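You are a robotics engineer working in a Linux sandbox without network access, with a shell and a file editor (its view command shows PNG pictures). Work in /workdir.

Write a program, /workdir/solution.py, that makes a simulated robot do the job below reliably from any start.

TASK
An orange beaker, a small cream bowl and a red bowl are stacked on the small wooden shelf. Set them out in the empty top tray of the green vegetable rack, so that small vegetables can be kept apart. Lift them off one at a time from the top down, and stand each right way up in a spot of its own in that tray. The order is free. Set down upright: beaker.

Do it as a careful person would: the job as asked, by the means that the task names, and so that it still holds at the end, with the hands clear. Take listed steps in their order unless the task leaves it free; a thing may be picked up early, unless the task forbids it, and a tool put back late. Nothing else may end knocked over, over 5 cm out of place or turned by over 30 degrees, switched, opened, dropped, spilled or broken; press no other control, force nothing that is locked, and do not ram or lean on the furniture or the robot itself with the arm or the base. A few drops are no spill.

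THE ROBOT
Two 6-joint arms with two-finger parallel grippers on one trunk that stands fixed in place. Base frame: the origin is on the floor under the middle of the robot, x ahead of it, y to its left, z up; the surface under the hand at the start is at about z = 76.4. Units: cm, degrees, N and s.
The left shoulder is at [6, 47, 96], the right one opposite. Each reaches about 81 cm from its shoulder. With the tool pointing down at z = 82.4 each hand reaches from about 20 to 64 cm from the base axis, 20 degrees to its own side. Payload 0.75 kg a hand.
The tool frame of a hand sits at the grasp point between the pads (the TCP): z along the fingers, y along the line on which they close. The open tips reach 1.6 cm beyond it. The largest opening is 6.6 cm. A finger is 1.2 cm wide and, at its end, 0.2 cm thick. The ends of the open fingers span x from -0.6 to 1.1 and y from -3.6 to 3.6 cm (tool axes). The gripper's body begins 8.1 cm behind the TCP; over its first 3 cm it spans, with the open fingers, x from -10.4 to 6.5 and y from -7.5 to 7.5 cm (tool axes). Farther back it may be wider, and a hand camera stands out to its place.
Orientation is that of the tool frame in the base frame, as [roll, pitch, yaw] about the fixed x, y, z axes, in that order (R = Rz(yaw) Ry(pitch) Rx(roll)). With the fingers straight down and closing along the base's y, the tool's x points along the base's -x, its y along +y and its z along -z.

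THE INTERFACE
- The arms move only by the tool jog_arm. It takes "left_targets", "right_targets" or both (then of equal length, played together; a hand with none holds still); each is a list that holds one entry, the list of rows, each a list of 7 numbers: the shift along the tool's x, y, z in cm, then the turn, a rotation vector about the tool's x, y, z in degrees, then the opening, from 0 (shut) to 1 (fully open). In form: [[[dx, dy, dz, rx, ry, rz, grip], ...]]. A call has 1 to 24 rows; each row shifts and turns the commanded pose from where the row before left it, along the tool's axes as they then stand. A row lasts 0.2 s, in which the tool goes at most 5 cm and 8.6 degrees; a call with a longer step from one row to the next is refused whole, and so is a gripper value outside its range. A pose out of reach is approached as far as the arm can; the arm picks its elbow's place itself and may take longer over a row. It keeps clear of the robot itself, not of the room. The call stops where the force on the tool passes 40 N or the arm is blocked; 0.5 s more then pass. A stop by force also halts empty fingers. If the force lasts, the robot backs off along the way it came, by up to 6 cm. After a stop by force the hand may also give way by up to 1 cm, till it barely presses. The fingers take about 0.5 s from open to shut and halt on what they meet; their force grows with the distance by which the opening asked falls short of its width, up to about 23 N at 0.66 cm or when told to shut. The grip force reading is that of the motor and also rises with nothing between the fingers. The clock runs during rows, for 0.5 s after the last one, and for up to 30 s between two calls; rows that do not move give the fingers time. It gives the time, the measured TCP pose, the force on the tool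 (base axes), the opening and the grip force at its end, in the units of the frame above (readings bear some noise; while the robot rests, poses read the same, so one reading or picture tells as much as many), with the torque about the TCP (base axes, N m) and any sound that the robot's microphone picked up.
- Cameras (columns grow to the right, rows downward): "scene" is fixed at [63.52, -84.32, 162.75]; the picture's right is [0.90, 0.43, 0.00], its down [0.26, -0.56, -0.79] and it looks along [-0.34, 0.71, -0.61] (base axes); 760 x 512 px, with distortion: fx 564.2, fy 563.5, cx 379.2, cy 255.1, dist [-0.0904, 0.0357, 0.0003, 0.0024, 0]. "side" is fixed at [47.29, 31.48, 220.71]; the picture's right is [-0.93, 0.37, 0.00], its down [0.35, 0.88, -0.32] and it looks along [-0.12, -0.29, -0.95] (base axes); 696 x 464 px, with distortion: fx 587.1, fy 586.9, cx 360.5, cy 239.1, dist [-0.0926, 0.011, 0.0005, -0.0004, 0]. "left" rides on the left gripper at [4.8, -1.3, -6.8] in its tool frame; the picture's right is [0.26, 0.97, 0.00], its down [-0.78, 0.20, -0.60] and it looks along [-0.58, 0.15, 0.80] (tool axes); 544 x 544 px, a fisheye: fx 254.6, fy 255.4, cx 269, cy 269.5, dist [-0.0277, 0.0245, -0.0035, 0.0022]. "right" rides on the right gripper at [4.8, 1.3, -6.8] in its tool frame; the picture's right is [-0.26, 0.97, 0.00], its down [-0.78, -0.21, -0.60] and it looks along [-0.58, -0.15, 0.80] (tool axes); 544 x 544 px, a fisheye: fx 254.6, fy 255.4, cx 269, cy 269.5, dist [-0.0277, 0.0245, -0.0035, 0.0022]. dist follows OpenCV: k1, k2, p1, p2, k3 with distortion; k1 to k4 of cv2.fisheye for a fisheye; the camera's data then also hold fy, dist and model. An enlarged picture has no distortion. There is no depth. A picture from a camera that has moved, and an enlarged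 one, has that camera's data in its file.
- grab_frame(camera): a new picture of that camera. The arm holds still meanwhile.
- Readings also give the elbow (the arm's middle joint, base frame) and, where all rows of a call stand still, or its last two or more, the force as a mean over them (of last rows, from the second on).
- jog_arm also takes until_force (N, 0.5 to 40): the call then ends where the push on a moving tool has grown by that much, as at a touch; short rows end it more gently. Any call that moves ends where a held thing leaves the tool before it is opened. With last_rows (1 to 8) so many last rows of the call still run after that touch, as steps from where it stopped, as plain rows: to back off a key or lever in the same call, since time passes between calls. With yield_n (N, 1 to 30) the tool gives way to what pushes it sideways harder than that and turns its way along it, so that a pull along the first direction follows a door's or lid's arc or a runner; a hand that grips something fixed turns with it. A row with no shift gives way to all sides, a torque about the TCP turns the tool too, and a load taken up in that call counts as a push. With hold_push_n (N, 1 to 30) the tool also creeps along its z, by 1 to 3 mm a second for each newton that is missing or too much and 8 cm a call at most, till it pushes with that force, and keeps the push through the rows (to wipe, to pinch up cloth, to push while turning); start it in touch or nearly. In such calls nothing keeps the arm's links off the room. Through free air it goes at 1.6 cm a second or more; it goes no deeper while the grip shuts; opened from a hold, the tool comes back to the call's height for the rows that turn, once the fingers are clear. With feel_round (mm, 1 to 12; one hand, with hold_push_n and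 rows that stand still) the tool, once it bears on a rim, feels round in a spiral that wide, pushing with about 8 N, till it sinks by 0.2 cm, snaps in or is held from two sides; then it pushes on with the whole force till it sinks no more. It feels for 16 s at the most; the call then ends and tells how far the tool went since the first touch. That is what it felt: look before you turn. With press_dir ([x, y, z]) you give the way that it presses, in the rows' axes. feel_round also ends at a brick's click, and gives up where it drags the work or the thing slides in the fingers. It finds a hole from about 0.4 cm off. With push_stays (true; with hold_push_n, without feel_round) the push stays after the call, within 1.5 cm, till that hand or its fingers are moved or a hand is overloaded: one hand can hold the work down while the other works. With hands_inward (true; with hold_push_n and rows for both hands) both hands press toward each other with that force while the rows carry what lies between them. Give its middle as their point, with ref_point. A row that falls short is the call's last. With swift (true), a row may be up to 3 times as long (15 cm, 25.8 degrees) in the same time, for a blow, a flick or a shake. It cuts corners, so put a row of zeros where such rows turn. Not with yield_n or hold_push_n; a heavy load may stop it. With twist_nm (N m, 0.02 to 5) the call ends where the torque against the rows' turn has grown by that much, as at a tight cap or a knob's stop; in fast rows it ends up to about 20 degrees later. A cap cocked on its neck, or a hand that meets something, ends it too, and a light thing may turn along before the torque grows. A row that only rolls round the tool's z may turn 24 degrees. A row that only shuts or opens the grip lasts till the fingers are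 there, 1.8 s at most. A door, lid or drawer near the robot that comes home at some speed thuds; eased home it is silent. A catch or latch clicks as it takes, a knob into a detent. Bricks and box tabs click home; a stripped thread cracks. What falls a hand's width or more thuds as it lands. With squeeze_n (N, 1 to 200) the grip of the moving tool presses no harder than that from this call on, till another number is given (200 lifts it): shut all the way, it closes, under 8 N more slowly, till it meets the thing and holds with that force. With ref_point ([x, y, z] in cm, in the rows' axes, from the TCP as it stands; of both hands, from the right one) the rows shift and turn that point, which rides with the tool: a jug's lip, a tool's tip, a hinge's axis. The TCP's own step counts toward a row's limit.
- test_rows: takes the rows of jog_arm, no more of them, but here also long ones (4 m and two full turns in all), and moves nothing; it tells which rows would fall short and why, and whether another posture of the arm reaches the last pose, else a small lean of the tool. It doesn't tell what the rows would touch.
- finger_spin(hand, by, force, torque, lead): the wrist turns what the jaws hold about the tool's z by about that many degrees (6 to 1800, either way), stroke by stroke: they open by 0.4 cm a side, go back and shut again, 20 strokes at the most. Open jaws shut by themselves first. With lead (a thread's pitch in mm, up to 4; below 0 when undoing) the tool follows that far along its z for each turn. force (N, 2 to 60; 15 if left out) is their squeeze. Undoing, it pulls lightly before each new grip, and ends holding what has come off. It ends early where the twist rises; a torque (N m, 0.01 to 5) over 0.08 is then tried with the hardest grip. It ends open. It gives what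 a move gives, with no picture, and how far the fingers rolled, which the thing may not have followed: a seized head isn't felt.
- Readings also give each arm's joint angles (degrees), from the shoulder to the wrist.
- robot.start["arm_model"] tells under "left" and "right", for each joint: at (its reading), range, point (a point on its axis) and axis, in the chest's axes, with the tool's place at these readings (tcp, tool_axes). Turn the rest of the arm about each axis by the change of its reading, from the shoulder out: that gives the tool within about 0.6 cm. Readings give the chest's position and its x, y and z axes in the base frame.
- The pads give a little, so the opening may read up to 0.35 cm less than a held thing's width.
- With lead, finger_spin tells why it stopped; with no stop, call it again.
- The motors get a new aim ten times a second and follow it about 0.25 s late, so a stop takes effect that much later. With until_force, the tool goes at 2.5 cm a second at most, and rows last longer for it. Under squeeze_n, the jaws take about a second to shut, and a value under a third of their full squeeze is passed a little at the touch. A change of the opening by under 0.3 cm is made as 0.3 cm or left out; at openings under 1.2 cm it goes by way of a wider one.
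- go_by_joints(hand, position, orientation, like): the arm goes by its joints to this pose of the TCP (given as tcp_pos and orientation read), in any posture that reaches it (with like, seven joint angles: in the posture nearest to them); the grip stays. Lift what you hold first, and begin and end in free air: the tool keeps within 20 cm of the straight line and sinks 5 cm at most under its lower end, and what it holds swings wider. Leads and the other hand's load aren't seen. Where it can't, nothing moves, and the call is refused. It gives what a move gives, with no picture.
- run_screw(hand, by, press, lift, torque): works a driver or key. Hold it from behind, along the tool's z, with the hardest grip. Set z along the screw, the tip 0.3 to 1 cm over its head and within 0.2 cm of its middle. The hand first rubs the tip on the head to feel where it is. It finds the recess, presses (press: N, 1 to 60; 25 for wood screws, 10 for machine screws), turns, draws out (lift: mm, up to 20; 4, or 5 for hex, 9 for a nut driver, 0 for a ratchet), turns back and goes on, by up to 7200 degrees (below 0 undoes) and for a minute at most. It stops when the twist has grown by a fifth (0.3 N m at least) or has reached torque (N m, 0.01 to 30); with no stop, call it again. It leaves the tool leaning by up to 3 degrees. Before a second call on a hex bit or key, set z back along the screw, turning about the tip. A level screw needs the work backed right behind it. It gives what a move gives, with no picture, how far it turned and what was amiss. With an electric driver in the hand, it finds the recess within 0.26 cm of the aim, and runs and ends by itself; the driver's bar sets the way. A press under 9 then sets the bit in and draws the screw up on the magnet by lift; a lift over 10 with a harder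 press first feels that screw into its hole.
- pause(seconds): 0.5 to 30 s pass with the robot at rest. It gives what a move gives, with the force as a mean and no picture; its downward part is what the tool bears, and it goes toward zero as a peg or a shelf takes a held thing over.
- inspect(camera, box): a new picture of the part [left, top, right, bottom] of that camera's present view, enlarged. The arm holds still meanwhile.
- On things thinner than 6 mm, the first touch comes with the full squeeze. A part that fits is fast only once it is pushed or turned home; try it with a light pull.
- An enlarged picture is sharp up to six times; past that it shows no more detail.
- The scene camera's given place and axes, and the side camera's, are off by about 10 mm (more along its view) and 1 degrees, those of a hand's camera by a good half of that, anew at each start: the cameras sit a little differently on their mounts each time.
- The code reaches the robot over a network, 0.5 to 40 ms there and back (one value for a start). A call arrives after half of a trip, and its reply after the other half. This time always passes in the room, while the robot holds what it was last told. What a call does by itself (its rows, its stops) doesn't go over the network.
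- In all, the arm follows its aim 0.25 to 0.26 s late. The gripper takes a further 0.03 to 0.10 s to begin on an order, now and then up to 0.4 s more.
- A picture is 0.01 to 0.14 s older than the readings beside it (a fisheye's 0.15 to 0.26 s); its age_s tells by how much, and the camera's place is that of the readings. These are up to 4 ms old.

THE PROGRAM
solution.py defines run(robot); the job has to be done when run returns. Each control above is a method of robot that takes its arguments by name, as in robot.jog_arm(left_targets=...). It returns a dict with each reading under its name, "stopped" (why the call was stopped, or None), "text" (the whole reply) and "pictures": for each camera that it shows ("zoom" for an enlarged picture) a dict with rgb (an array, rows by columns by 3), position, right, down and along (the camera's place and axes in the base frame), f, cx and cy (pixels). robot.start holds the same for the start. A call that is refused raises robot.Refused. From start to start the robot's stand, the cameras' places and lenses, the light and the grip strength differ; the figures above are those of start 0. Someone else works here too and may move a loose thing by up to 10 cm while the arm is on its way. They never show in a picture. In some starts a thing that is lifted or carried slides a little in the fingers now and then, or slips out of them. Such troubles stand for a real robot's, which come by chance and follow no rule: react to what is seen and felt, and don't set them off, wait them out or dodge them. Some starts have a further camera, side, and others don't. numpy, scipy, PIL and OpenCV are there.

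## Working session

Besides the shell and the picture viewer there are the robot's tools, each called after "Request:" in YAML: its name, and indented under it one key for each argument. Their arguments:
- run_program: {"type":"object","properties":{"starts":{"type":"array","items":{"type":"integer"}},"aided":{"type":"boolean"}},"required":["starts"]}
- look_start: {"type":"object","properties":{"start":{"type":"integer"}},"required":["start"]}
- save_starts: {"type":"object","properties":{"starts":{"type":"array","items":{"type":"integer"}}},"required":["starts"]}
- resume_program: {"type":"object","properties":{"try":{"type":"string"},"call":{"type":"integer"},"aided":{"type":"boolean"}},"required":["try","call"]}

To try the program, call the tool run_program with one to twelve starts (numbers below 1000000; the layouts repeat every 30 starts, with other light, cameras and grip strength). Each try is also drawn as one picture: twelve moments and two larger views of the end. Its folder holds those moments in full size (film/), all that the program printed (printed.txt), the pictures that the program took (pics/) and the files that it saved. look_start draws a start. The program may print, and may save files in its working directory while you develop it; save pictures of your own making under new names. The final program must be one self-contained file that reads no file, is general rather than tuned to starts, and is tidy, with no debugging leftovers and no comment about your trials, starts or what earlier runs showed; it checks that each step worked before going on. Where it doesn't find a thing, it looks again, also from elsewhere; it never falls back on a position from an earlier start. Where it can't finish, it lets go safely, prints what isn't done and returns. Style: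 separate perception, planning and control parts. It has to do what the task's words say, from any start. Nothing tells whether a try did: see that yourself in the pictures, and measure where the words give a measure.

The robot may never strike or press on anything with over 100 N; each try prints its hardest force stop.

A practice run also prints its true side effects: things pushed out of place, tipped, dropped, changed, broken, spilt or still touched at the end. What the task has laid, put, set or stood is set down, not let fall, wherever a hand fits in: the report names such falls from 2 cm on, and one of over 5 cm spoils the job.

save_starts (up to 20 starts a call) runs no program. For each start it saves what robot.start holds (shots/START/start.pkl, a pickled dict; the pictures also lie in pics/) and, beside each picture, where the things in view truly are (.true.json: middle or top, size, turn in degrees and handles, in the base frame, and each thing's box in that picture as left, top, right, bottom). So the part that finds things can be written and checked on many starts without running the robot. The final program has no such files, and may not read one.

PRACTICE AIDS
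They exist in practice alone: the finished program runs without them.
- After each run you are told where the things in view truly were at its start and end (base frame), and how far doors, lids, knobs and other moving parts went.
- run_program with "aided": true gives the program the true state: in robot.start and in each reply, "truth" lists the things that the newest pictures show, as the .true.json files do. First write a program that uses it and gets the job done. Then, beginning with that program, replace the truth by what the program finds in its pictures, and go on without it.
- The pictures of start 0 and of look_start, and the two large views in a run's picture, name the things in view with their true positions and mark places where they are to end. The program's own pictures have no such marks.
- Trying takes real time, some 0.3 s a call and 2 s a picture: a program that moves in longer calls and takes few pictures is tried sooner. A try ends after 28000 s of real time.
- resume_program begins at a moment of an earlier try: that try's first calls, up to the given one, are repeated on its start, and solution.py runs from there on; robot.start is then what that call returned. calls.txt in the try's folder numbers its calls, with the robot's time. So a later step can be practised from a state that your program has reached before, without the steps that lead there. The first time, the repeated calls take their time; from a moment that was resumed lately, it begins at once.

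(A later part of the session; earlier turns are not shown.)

```bash
cd /workdir && cat build.sh && wc -l src/*.py && cat src/00_head.py src/10_perception.py
```

```text
cat src/*.py > ${1:-sol.py}
  215 src/00_head.py
  408 src/10_perception.py
   66 src/12_tray.py
  391 src/20_planning.py
  122 src/30_control.py
  331 src/40_job.py
 1533 total
"""Unstack a beaker and two bowls from a shelf and stand them apart in the top tray of a rack.

Lengths are in cm and positions in the robot's base frame unless a name says otherwise.
"""
from copy import copy
from dataclasses import dataclass, replace
from itertools import product

import cv2
import numpy as np
from scipy.spatial.transform import Rotation

UP = np.array([0.0, 0.0, 1.0])
HANDS = ("left", "right")


# ======================================================================================
# What is known beforehand: the make of the things and of the hand
# ======================================================================================

@dataclass(frozen=True)
class Ware:
    """A round, open vessel. Colour features are weights on R, G and B."""
    name: str
    radius: float        # to the middle of the rim's band
    half_band: float     # half the width of that band
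    height: float
    stack_height: float  # of its rim over the shelf, as it stands in the stack
    foot_radius: float
    flare: float         # degrees between the wall under the rim and the axis
    bite: float          # how far under the rim the fingertips hold it
    inner_edge: tuple    # the feature that rises from the inside to the rim
    outer_edge: tuple    # the feature that rises from the outside to the rim


BEAKER = Ware("beaker", 3.52, 0.08, 10.0, 11.4, 2.85, 4.0, 2.6, (2.2, 0, 0), (3.0, -1.6, -0.7))
CREAM = Ware("cream bowl", 5.83, 0.11, 5.6, 6.2, 3.2, 12.0, 2.2, (4.5, 3.5, -7.6), (2.4, 0.6, -1.6))
RED = Ware("red bowl", 7.25, 0.11, 6.1, 6.1, 4.0, 12.0, 2.5, (1.5, -2.5, -0.5), (2.5, -2.5, 0))
TOP_DOWN = (BEAKER, CREAM, RED)

TRAY_HALF = np.array([27.2, 14.2])   # half the length and width of the walls' top
TRAY_WALL = 6.6                      # height of the walls over the tray's floor
TRAY_SIDE = 1.2                      # how much farther in their foot lies
TRAY_POST = 11.0                     # height of the corner posts over it
WORK_HEIGHT = 76.4                   # rough height of the surface in front of the robot

CLUTTER = ((9.5, 10.0, 18.0), (15.0, 7.0, 37.0))    # behind the stack the hand keeps out from so far on, up to so high

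SHOULDERS = {"left": np.array([6.0, 47.0, 96.0]), "right": np.array([6.0, -47.0, 96.0])}
UPPER_ARM, FOREARM, WRIST_TO_TCP = (5.95, 30.0), 30.0, 19.98
JOINT_RANGES = np.array([[-170, 170], [-100, 66], [30, 170], [-168, 168], [12, 122], [-168, 168]])
JOINT_PLAY = np.array([0.1, 0.9, 0.35, 0.1, 0.2, 0.05])    # degrees by which friction holds each joint back
ROBOT_PLATE = (20.0, 85.0)           # its front and its top
WARE_SIDE = {"left": 1, "right": -1}     # the side, along the tool's y, toward which the hand's camera looks

CAMERA_PLACES = {"left": (4.8, -1.3, -6.8), "right": (4.8, 1.3, -6.8)}

FULL_GAP = 6.6
PINCH_GAP = 2.2
TIGHT_GAP = 1.35
EMPTY_GAP = 0.12
FREE_RISE = 3.0
ROUNDS = 12
LOOK_RISE = 7.0
LIP = 0.13
HOMES = (-19.0, -4.5, 15.0)          # spots along the tray toward the shelf, in the order of TOP_DOWN
TIP_Z = 1.63                         # the fingertips, in the tool's axes
TIP_X = (-0.05, 0.92)
TIP_THICKNESS = 0.23
EDGE_SLOPES = (-0.36, 0.20)          # widening of a finger along x, per cm back from its tip
PAD_SLOPE, BACK_SLOPE = 0.10, 0.44   # the same for its inner and outer face, along y


# ======================================================================================
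# Geometry
# ======================================================================================

def unit(v):
    v = np.asarray(v, float)
    return v / np.linalg.norm(v, axis=-1, keepdims=True)


def ramp(x, low, high):
    """0 up to low, 1 from high on, linear between."""
    return np.clip((x - low) / (high - low), 0.0, 1.0)


def turn(vector):
    """Matrix of a rotation vector in radians."""
    return Rotation.from_rotvec(vector).as_matrix()


def turn_vector(matrix):
    return Rotation.from_matrix(matrix).as_rotvec()


def turn_between(a, b):
    """The least rotation that takes direction a to direction b."""
    axis = np.cross(a, b)
    size = np.linalg.norm(axis)
    return np.eye(3) if size < 1e-9 else turn(axis / size * np.arctan2(size, a @ b))


def angle_between(a, b):
    return float(np.degrees(np.arccos(np.clip(unit(a) @ unit(b), -1.0, 1.0))))


def heading(degrees):
    return np.array([np.cos(np.radians(degrees)), np.sin(np.radians(degrees)), 0.0])


def bearing(v):
    return float(np.degrees(np.arctan2(v[1], v[0])))


def wrapped(degrees):
    return (degrees + 180.0) % 360.0 - 180.0


def flat(v):
    return np.array([v[0], v[1], 0.0])


def spokes(normal, count):
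    """Unit vectors all round a normal; (..., 3) gives (..., count, 3)."""
    normal = np.asarray(normal, float)
    helper = np.where(np.abs(normal[..., 1:2]) < 0.9, [0.0, 1.0, 0.0], [0.0, 0.0, 1.0])
    u = unit(np.cross(helper, normal))
    v = np.cross(normal, u)
    angles = np.linspace(0, 2 * np.pi, count, endpoint=False)[:, None]
    return np.cos(angles) * u[..., None, :] + np.sin(angles) * v[..., None, :]


@dataclass(frozen=True)
class Pose:
    pos: np.ndarray
    rot: np.ndarray

    def apply(self, points):
        return np.asarray(points, float) @ self.rot.T + self.pos

    def local(self, points):
        return (np.asarray(points, float) - self.pos) @ self.rot

    def __matmul__(self, other):
        return Pose(self.apply(other.pos), self.rot @ other.rot)

    def inverse(self):
        return Pose(-self.rot.T @ self.pos, self.rot.T)

    def shifted(self, by):
        return Pose(self.pos + by, self.rot)

    def turned(self, matrix, about=None):
        """Turned in the base's axes about a point (its own origin if none is given)."""
        about = self.pos if about is None else about
        return Pose(about + matrix @ (self.pos - about), matrix @ self.rot)

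    def toward(self, other, part):
        swing = turn_vector(self.rot.T @ other.rot)
        return Pose(self.pos + part * (other.pos - self.pos), self.rot @ turn(part * swing))

    def distance(self, other):
        """(cm, degrees) to another pose."""
        return (float(np.linalg.norm(other.pos - self.pos)),
                float(np.degrees(np.linalg.norm(turn_vector(self.rot.T @ other.rot)))))


def axes_from(z, y):
    z = unit(z)
    y = unit(y - z * (y @ z))
    return np.column_stack([np.cross(y, z), y, z])


@dataclass(frozen=True)
class Rim:
    """A ware's pose: the middle of its rim and its axis, which points out of the opening."""
    ware: Ware
    centre: np.ndarray
    axis: np.ndarray
    support: float = 0.0    # share of the rim in sight that shows a rim
    extent: float = 0.0     # share of the whole rim that does

    @property
    def tilt(self):
        return angle_between(self.axis, UP)

    @property
    def foot(self):
        return self.centre - self.ware.height * self.axis

    def moved(self, pose):
        return replace(self, centre=pose.apply(self.centre), axis=pose.rot @ self.axis)


def ware_points(rim):
    """Points round a ware's rim, belly and foot, in the axes in which the rim is given."""
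    ware, ring = rim.ware, spokes(rim.axis, 16)
    levels = ((0.0, ware.radius + ware.half_band), (0.65, (2 * ware.radius + ware.foot_radius) / 3), (1.0, ware.foot_radius))
    return np.concatenate([rim.centre - depth * ware.height * rim.axis + radius * ring for depth, radius in levels])


@dataclass(frozen=True)
class Tray:
    """The tray's pose: origin in the middle of its floor, x along its length, z up."""
    pose: Pose

    @property
    def floor(self):
        return float(self.pose.pos[2])

    def margin(self, point):
        """How far a point lies inside the walls, seen from above."""
        return np.min(TRAY_HALF - np.abs(self.pose.local(point)[..., :2]), axis=-1)


# ======================================================================================
# Perception
# ======================================================================================

def camera_pose(picture):
    axes = np.column_stack([picture[key] for key in ("right", "down", "along")])
    return Pose(np.array(picture["position"], float), Rotation.from_matrix(axes).as_matrix())


def white_gains(rgb):
    """Factors on R, G and B that make a picture's light, nearly grey parts grey."""
    colours = rgb[::4, ::4].reshape(-1, 3) + 15.0
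    hues = np.log(colours[(colours.min(axis=1) > 90) & (colours.max(axis=1) < 262)])
    hues -= hues.mean(axis=1, keepdims=True)
    cast = np.zeros(3)
    for tolerance in (0.25, 0.12, 0.08):
        greys = hues[np.linalg.norm(hues - cast, axis=1) < tolerance]
        cast = np.median(greys, axis=0) if len(greys) > 200 else cast
    return np.exp(-cast).astype(np.float32)


class View:
    """A picture with its camera: projection, rays and colours."""

    def __init__(self, picture, gains=None):
        self.rgb = picture["rgb"]
        gains = white_gains(self.rgb) if gains is None else gains
        self.smooth = cv2.GaussianBlur((self.rgb.astype(np.float32) + 15) * gains, (0, 0), 0.6)
        self.pose = camera_pose(picture)
        self.focal = np.array([picture["f"], picture.get("fy", picture["f"])], float)
        self.middle = np.array([picture["cx"], picture["cy"]], float)
        self.model = picture.get("model")
        self.dist = picture.get("dist")
        self.clear = np.zeros(self.rgb.shape[:2], np.uint8)
        self.clear[2:-2, 2:-2] = 1
        if self.model == "fisheye":
            rows, columns = np.indices(self.clear.shape)
            reach = np.hypot(columns - self.middle[0], rows - self.middle[1])
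            self.clear[reach > 1.08 * self.focal[0]] = 0

    def _bend(self, r2):
        if self.model == "fisheye":
            k = self.dist
            return 1 + r2 * (k[0] + r2 * (k[1] + r2 * (k[2] + r2 * k[3])))
        if self.model == "radial":
            r2 = np.minimum(r2, 1.0)
            return 1 + r2 * (self.dist[0] + r2 * (self.dist[1] + r2 * self.dist[4]))
        return np.ones_like(r2)

    def project(self, points, pose=None):
        local = (pose or self.pose).local(points)
        xy, z = local[..., :2], local[..., 2:]
        if self.model == "fisheye":
            off = np.linalg.norm(xy, axis=-1, keepdims=True) + 1e-9
            xy = xy * np.minimum(np.arctan2(off, z), 1.7) / off
        else:
            xy = xy / np.maximum(z, 1e-3)
        return xy * self._bend(np.sum(xy ** 2, axis=-1, keepdims=True)) * self.focal + self.middle

    def rays(self, pixels):
        bent = (np.asarray(pixels, float) - self.middle) / self.focal
        xy = bent
        for _ in range(6):
            xy = bent / self._bend(np.sum(xy ** 2, axis=-1, keepdims=True))
        off = np.linalg.norm(xy, axis=-1, keepdims=True) + 1e-9
        angle = off if self.model == "fisheye" else np.arctan(off)
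        return np.concatenate([xy / off * np.sin(angle), np.cos(angle)], axis=-1) @ self.pose.rot.T

    def colours(self, pixels):
        """R, G and B at any array of pixel positions."""
        listed = np.clip(pixels, -10, 1e4).reshape(-1, 2).astype(np.float32)
        padded = np.concatenate([listed, np.zeros((-len(listed) % 512, 2), np.float32)])
        values = cv2.remap(self.smooth, padded.reshape(-1, 512, 2), None, cv2.INTER_LINEAR,
                           borderMode=cv2.BORDER_REPLICATE)
        return values.reshape(-1, 3)[:len(listed)].reshape(*pixels.shape[:-1], 3)

    def shows(self, pixels):
        """Whether pixel positions lie in the picture and are not hidden."""
        rows, columns = self.clear.shape
        u = np.clip(np.rint(pixels[..., 0]), 0, columns - 1).astype(int)
        v = np.clip(np.rint(pixels[..., 1]), 0, rows - 1).astype(int)
        return self.clear[v, u] > 0

    def hide(self, points):
        """Marks what lies behind the convex hull of some points as hidden."""
        points = points[self.pose.local(points)[:, 2] > 0.1]
        if len(points) >= 3:
            hull = cv2.convexHull(np.clip(self.project(points), -2e4, 2e4).astype(np.int32))
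            cv2.fillConvexPoly(self.clear, hull, 0)
            cv2.polylines(self.clear, [hull], True, 0, 5)


def red_over_green(colours):
    return np.log(colours[..., 0] / colours[..., 1])


def green_over_blue(colours):
    return np.log(colours[..., 1] / colours[..., 2])


def rim_coloured(ware, colours):
    """From 0 to 1: how well colours suit a ware's rim."""
    a, b = red_over_green(colours), green_over_blue(colours)
    if ware is BEAKER:
        return ramp(a, 0.15, 0.28) * ramp(b, 0.12, 0.25)
    if ware is CREAM:
        return ramp(a, -0.25, -0.12) * (1 - ramp(a, 0.2, 0.3)) * (1 - ramp(b, 0.5, 0.7)) * (1 - ramp(a - b, 0.0, 0.08))
    return ramp(a, 0.1, 0.2) * ramp(a - b, -0.05, 0.05)


def lining_coloured(ware, colours):
    """The same for its inside, which is orange in the beaker and white in the bowls."""
    a, b = red_over_green(colours), green_over_blue(colours)
    if ware is BEAKER:
        return ramp(a, 0.2, 0.3) * ramp(b, 0.15, 0.3)
    return ramp(a, -0.25, -0.15) * (1 - ramp(a, 0.25, 0.4)) * (1 - ramp(b, 0.3, 0.45))


def greenness(colours):
    return ramp(-red_over_green(colours), 0.2, 0.4) * ramp(green_over_blue(colours), 0.0, 0.12)


def across(pixels, beside):
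    """Unit normals of a line in the picture, given points on it and points a little further along it."""
    along = unit(beside - pixels + 1e-9)
    return np.stack([along[..., 1], -along[..., 0]], axis=-1)


def best_offsets(pixels, normals, reach, evidence):
    """Slides points along their normals to where evidence(points, normals) is highest."""
    offsets = np.linspace(-reach, reach, int(min(8 * reach, 60)) + 1)
    scores = evidence(pixels[:, None] + offsets[:, None] * normals[:, None], normals[:, None])
    best = (scores - 1e-3 * np.abs(offsets)).argmax(axis=1)
    return pixels + offsets[best, None] * normals, scores.max(axis=1)


def fit_edges(predict, start, spread, found, normals, weights, scale):
    """Robust Gauss-Newton fit of parameters (prior: 0 +- spread) to edge points in a picture."""
    x = np.array(start, float)
    for _ in range(4):
        pixels = predict(x)
        errors = np.sum((pixels - found) * normals, axis=1)
        slopes = np.stack([np.sum((predict(x + 1e-4 * step) - pixels) * normals, axis=1) / 1e-4
                           for step in np.eye(len(x))], axis=1)
        w = weights / (1 + (errors / scale) ** 2)
        x -= np.linalg.solve(slopes.T @ (slopes * w[:, None]) + np.diag(spread ** -2.0),
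                             slopes.T @ (errors * w) + x / spread ** 2)
    return x, np.sum((predict(x) - found) * normals, axis=1)


# ---- The hand camera's place on its mount, from the outline of the fingers -------------

def finger_point(side, gap, back, edge, outer):
    """A point on one of a finger's long edges, so far back from its tip (tool axes)."""
    y = TIP_THICKNESS + BACK_SLOPE * back if outer else PAD_SLOPE * back
    return np.array([TIP_X[edge] + EDGE_SLOPES[edge] * back, side * (gap / 2 + y), TIP_Z - back])


def finger_hull(side, gap):
    wedge = [finger_point(side, gap, back, edge, outer)
             for back in np.linspace(0, 5.5, 12) for edge in (0, 1) for outer in (False, True)]
    return np.array(wedge)


def finger_root(side, gap):
    return np.array([[x, side * (gap / 2 + y), z] for x in np.linspace(-2.6, 3.0, 5)
                     for y in (0.55, 1.6, 2.7) for z in (-3.7, -5.0, -7.5)])


def finger_outline(gap):
    """Points on the fingers' outline as the hand camera sees it, with the way that it runs."""
    points, ways = [], []
    for side in (-1, 1):
        lines = [((0, 1, True), (3.0, 1, True), 14), ((0, 0, False), (0, 1, False), 4),
                 ((4.5, 0, False), (0, 0, False), 14)]
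        for first, last, count in lines:
            a, b = finger_point(side, gap, *first), finger_point(side, gap, *last)
            points += [a + part * (b - a) for part in np.arange(1, count + 1) / (count + 1)]
            ways += [side * unit(b - a)] * count
    return np.array(points), np.array(ways)


def fit_camera_mount(view, nominal, gap):
    """The camera's pose in the tool's axes, and the share of the fingers' outline that agrees with it."""
    points, ways = finger_outline(gap)

    def mount(x):
        return Pose(nominal.pos + x[:3], turn(x[3:]) @ nominal.rot)

    def light(pixels):
        return view.colours(pixels).max(axis=-1)

    def normals_for(pose):
        return across(view.project(points, pose), view.project(points + 0.01 * ways, pose))

    steps = np.arange(-2.1, 2.11, 0.15)
    shifts = np.stack(np.meshgrid(steps, steps[5:-5], steps), axis=-1).reshape(-1, 1, 3)
    pixels, normals = view.project(points[::2] - shifts, nominal), normals_for(nominal)[::2]
    contrast = np.log(light(pixels + 3.5 * normals) / light(pixels - 3.5 * normals))
    x = np.r_[shifts[np.clip(contrast, -0.3, 0.6).mean(axis=1).argmax(), 0], 0, 0, 0]
    spread = np.r_[np.full(3, 0.8), np.radians(np.full(3, 0.4))]
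    for reach in (6, 3, 2):
        normals = normals_for(mount(x))
        found, strength = best_offsets(view.project(points, mount(x)), normals, reach,
                                       lambda p, n: light(p + 0.7 * n) - light(p - 0.7 * n))
        x, errors = fit_edges(lambda x: view.project(points, mount(x)), x, spread, found, normals,
                              ramp(strength, 3, 10), reach / 3)
    return mount(x), float(np.mean((np.abs(errors) < 1) & (strength > 4)))


# ---- Rims ---------------------------------------------------------------------------------

def rim_evidence(view, ware, pixels, normals, half, slack=0.0):
    """How much the picture looks like the ware's rim at some pixels; normals point outward."""
    band, step = view.colours(pixels), 0.75 + 0.2 * half + slack

    def rise(side, feature):
        change = view.colours(pixels + side * (half - step) * normals) - view.colours(pixels + side * (half + step) * normals)
        return np.tanh(change @ np.array(feature, np.float32) / band.max(axis=-1))

    lining = view.colours(pixels - (half + step + 1.0) * normals)
    suits = lining_coloured(ware, lining) * (0.4 + 0.6 * rim_coloured(ware, band))
    return suits * (rise(-1, ware.inner_edge) + rise(1, ware.outer_edge))


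def band_across(pixels, outer):
    """Outward normals and half widths of a rim's band, from pixels round its middle and round its outer edge."""
    normals = across(np.roll(pixels, 1, axis=-2), np.roll(pixels, -1, axis=-2))
    half = np.sum((outer - pixels) * normals, axis=-1, keepdims=True)
    return normals * np.where(half < 0, -1, 1), np.maximum(np.abs(half), 0.8)


def refine_rim(view, guess, axis_spread, reaches, pads=None):
    """Fits a rim to the picture from a guess, to which axis_spread (degrees) ties its axis.

    Given the pose of pads that hold the rim, it may slide and turn between them, but not leave them.
    """
    ware = guess.ware
    tilts, ring = spokes(guess.axis, 4)[:2], spokes(guess.axis, 120)
    frame = pads or Pose(guess.centre, np.eye(3))
    spread = np.r_[(1.0, 0.03, 1.0) if pads else (10.0, 10.0, 10.0), np.full(2, np.radians(axis_spread))]

    def motion(x):
        return Pose(np.zeros(3), np.eye(3)).turned(turn(x[3:] @ tilts), frame.pos).shifted(frame.rot @ x[:3])

    def predict(x, radius=ware.radius):
        return view.project(motion(x).apply(guess.centre + radius * ring))

    x = np.zeros(5)
    for reach in reaches:
        pixels = predict(x)
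        normals, half = band_across(pixels, predict(x, ware.radius + ware.half_band))
        found, strength = best_offsets(pixels, normals, reach, lambda p, n: rim_evidence(view, ware, p, n, half[:, None]))
        in_sight = view.shows(pixels)
        x, errors = fit_edges(predict, x, spread, found, normals,
                              in_sight * ramp(strength, 0.12, 0.45), max(reach / 3, 0.7))
    agrees = in_sight & (np.abs(errors) < np.maximum(1.0, 0.5 * half.ravel())) & (strength > 0.2)
    coloured = rim_coloured(ware, view.colours(found - 0.5 * normals))[agrees].sum() / max(agrees.sum(), 1)
    rim = guess.moved(motion(x))
    looked_into = ramp(unit(view.pose.pos - rim.centre) @ rim.axis, 0.15, 0.25)
    support = agrees.sum() / max(in_sight.sum(), 1) * ramp(coloured, 0.1, 0.35) * looked_into
    return replace(rim, support=float(support), extent=float(agrees.mean()))


def rim_pixels(view, ware):
    """Pixels that could lie on the ware's rim, with the outward direction at each."""
    pixels, outward = [], []
    for feature, sign in ((ware.inner_edge, 1), (ware.outer_edge, -1)):
        image = view.smooth @ np.array(feature, np.float32)
        dx, dy = (100 * cv2.Sobel(image, cv2.CV_32F, *order) / view.smooth.max(axis=-1) for order in ((1, 0), (0, 1)))
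        edges = cv2.Canny(dx.astype(np.int16), dy.astype(np.int16), 60, 130, L2gradient=True)
        v, u = np.nonzero((edges > 0) & (view.clear > 0))
        rising = unit(np.stack([dx[v, u], dy[v, u]], axis=1) + 1e-9)
        pixels.append(np.stack([u, v], axis=1) + rising)
        outward.append(sign * rising)
    pixels, outward = np.concatenate(pixels), np.concatenate(outward)
    if len(pixels) == 0:
        return pixels, outward
    keep = rim_evidence(view, ware, pixels, outward, 1.0) * rim_coloured(ware, view.colours(pixels)) > 0.25
    return pixels[keep], outward[keep]


def propose_rims(view, ware, pixels, outward, axis, plausible, rng, trials=60000):
    """Middles of rims with a given axis that run through three of the pixels, the way they face."""
    u, v = spokes(axis, 4)[:2]

    def on_plane(points):
        rays = view.rays(points)
        depth = np.maximum(-rays @ axis, 0.05)
        return (rays @ u + 1j * (rays @ v)) / depth

    points = on_plane(pixels)
    facing = on_plane(pixels + outward) - points
    along = on_plane(pixels + outward[:, ::-1] * [1, -1]) - points
    normal = 1j * along / np.abs(along)
    normal *= np.sign((normal.conj() * facing).real)

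    def fits(index, middle):
        spoke = points[index] - middle
        return (normal[index].conj() * spoke).real > 0.95 * np.abs(spoke)

    i, j = rng.integers(len(points), size=(2, trials))
    chord = points[j] - points[i]
    spread = normal[j] - normal[i]
    keep = (np.abs(spread) > 0.5) & ((chord.conj() * spread).real > 0.97 * np.abs(chord) * np.abs(spread))
    i, j = np.repeat(i[keep], 40), np.repeat(j[keep], 40)
    k = rng.integers(len(points), size=len(i))
    a, b = points[j] - points[i], points[k] - points[i]
    area = (a.conj() * b).imag
    keep = np.abs(area) > 0.2 * np.abs(a) * np.abs(b)
    i, j, k, a, b, area = i[keep], j[keep], k[keep], a[keep], b[keep], area[keep]
    middle = points[i] + (np.abs(a) ** 2 * b - np.abs(b) ** 2 * a) / (2j * area)
    keep = fits(i, middle) & fits(j, middle) & fits(k, middle)
    middle, size = middle[keep], np.abs(points[i] - middle)[keep]
    ways = middle.real[:, None] * u + middle.imag[:, None] * v - axis
    centres = view.pose.pos + ways * (ware.radius / size)[:, None]
    return centres[plausible(centres)][:1500]


def find_rim(view, ware, axes, plausible, axis_spread=8.0):
    """The best rim of a ware with its axis near one of those given and a plausible middle, or None."""
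    pixels, outward = rim_pixels(view, ware)
    if len(pixels) < 30:
        return None
    rng = np.random.default_rng(0)
    proposals = []
    for axis in axes:
        centres = propose_rims(view, ware, pixels, outward, axis, plausible, rng)
        if len(centres):
            ring, outer = (view.project(centres[:, None] + radius * spokes(axis, 40))
                           for radius in (ware.radius, ware.radius + ware.half_band))
            normals, half = band_across(ring, outer)
            scores = (rim_evidence(view, ware, ring, normals, half, 0.4) * view.shows(ring)).clip(0, 0.8).mean(axis=1)
            proposals += [(scores[n], Rim(ware, centres[n], axis)) for n in np.argsort(-scores)[:150]]
    tried, fitted = [], []
    for _, guess in sorted(proposals, key=lambda entry: -entry[0]):
        if len(tried) < 6 and all(np.linalg.norm(guess.centre - other) > 1.0 for other in tried):
            tried.append(guess.centre)
            fitted.append(refine_rim(view, guess, axis_spread, (8, 5, 3, 2)))
    fitted = [rim for rim in fitted if plausible(rim.centre)]
    return max(fitted, key=lambda rim: rim.extent * rim.support, default=None)


def within(point, reach, rise):
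    """A test for places no farther than reach from a point sideways, nor than rise in height."""
    return lambda places: (np.linalg.norm((places - point)[..., :2], axis=-1) < reach) & (np.abs((places - point)[..., 2]) < rise)


def standing_in(tray, ware):
    """The same for the rim of a ware that stands on the tray's floor."""
    return lambda places: (tray.margin(places) > ware.radius - 2) & (np.abs(places[..., 2] - tray.floor - ware.height) < 3)


def convincing(rim):
    return rim is not None and rim.support > 0.6 and rim.extent > 0.22


def best_of(rims):
    return max(filter(convincing, rims), key=lambda rim: rim.support ** 2 * rim.extent, default=None)


def sight_rim(view, guess, plausible, axis_spread=6.0):
    """A ware's rim at a plausible place, first looked for where it is expected; None if there is none."""
    rims = [refine_rim(view, guess, axis_spread, (10, 6, 3, 2))]
    if rims[0].support < 0.85 or not convincing(rims[0]) or not plausible(rims[0].centre):
        rims.append(find_rim(view, guess.ware, [guess.axis], plausible, axis_spread))
    return best_of(rim for rim in rims if rim and plausible(rim.centre))


def sight_stack(view, wares, foot):
    """The rims of some wares, from the top down, near the foot of a stack. Those under a ware may be hidden by it."""
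    rims = []
    for ware in wares:
        expected = foot + ware.stack_height * UP
        rim = sight_rim(view, Rim(ware, expected, UP), within(expected, 25.0, 6.0))
        if rim:
            view.hide(ware_points(rim))
            rims.append(rim)
        elif rims:
            rims.append(Rim(ware, rims[-1].centre + (ware.stack_height - rims[-1].ware.stack_height) * UP, UP))
    return rims


def pinch_point(held):
    """Where a rim, given in the tool's axes, passes between the fingers."""
    ring = held.centre + held.ware.radius * spokes(held.axis, 180)
    return ring[np.argmin(np.hypot(ring[:, 0] - np.mean(TIP_X), ring[:, 1]) + 0.1 * np.abs(ring[:, 2]))]


def between_fingers(held, gap=0.0):
    _, y, z = pinch_point(held)
    return abs(y) < max(0.9, gap / 2 + 0.3) and -3.0 < z < TIP_Z


def sight_held(view, tool, held):
    """The rim of a held ware, in the tool's axes like the guess; None if it isn't seen between the fingers."""
    def fitted(guess):
        pinch = pinch_point(guess)
        offset = np.array([0.0, -LIP * np.sign(guess.centre[1]) - pinch[1], 0.0])
        guess = replace(guess, centre=guess.centre + offset).moved(tool)
        return refine_rim(view, guess, 12.0, (10, 6, 3, 2), Pose(tool.apply(pinch + offset), tool.rot)).moved(tool.inverse())

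    rims = [fitted(held)]
    if rims[0].support < 0.85:
        found = find_rim(view, held.ware, [tool.rot @ held.axis], within(tool.apply(held.centre), 4.0, 4.0), 12.0)
        rims += [fitted(found.moved(tool.inverse()))] if found else []
    return best_of(rim for rim in rims if between_fingers(rim))
```

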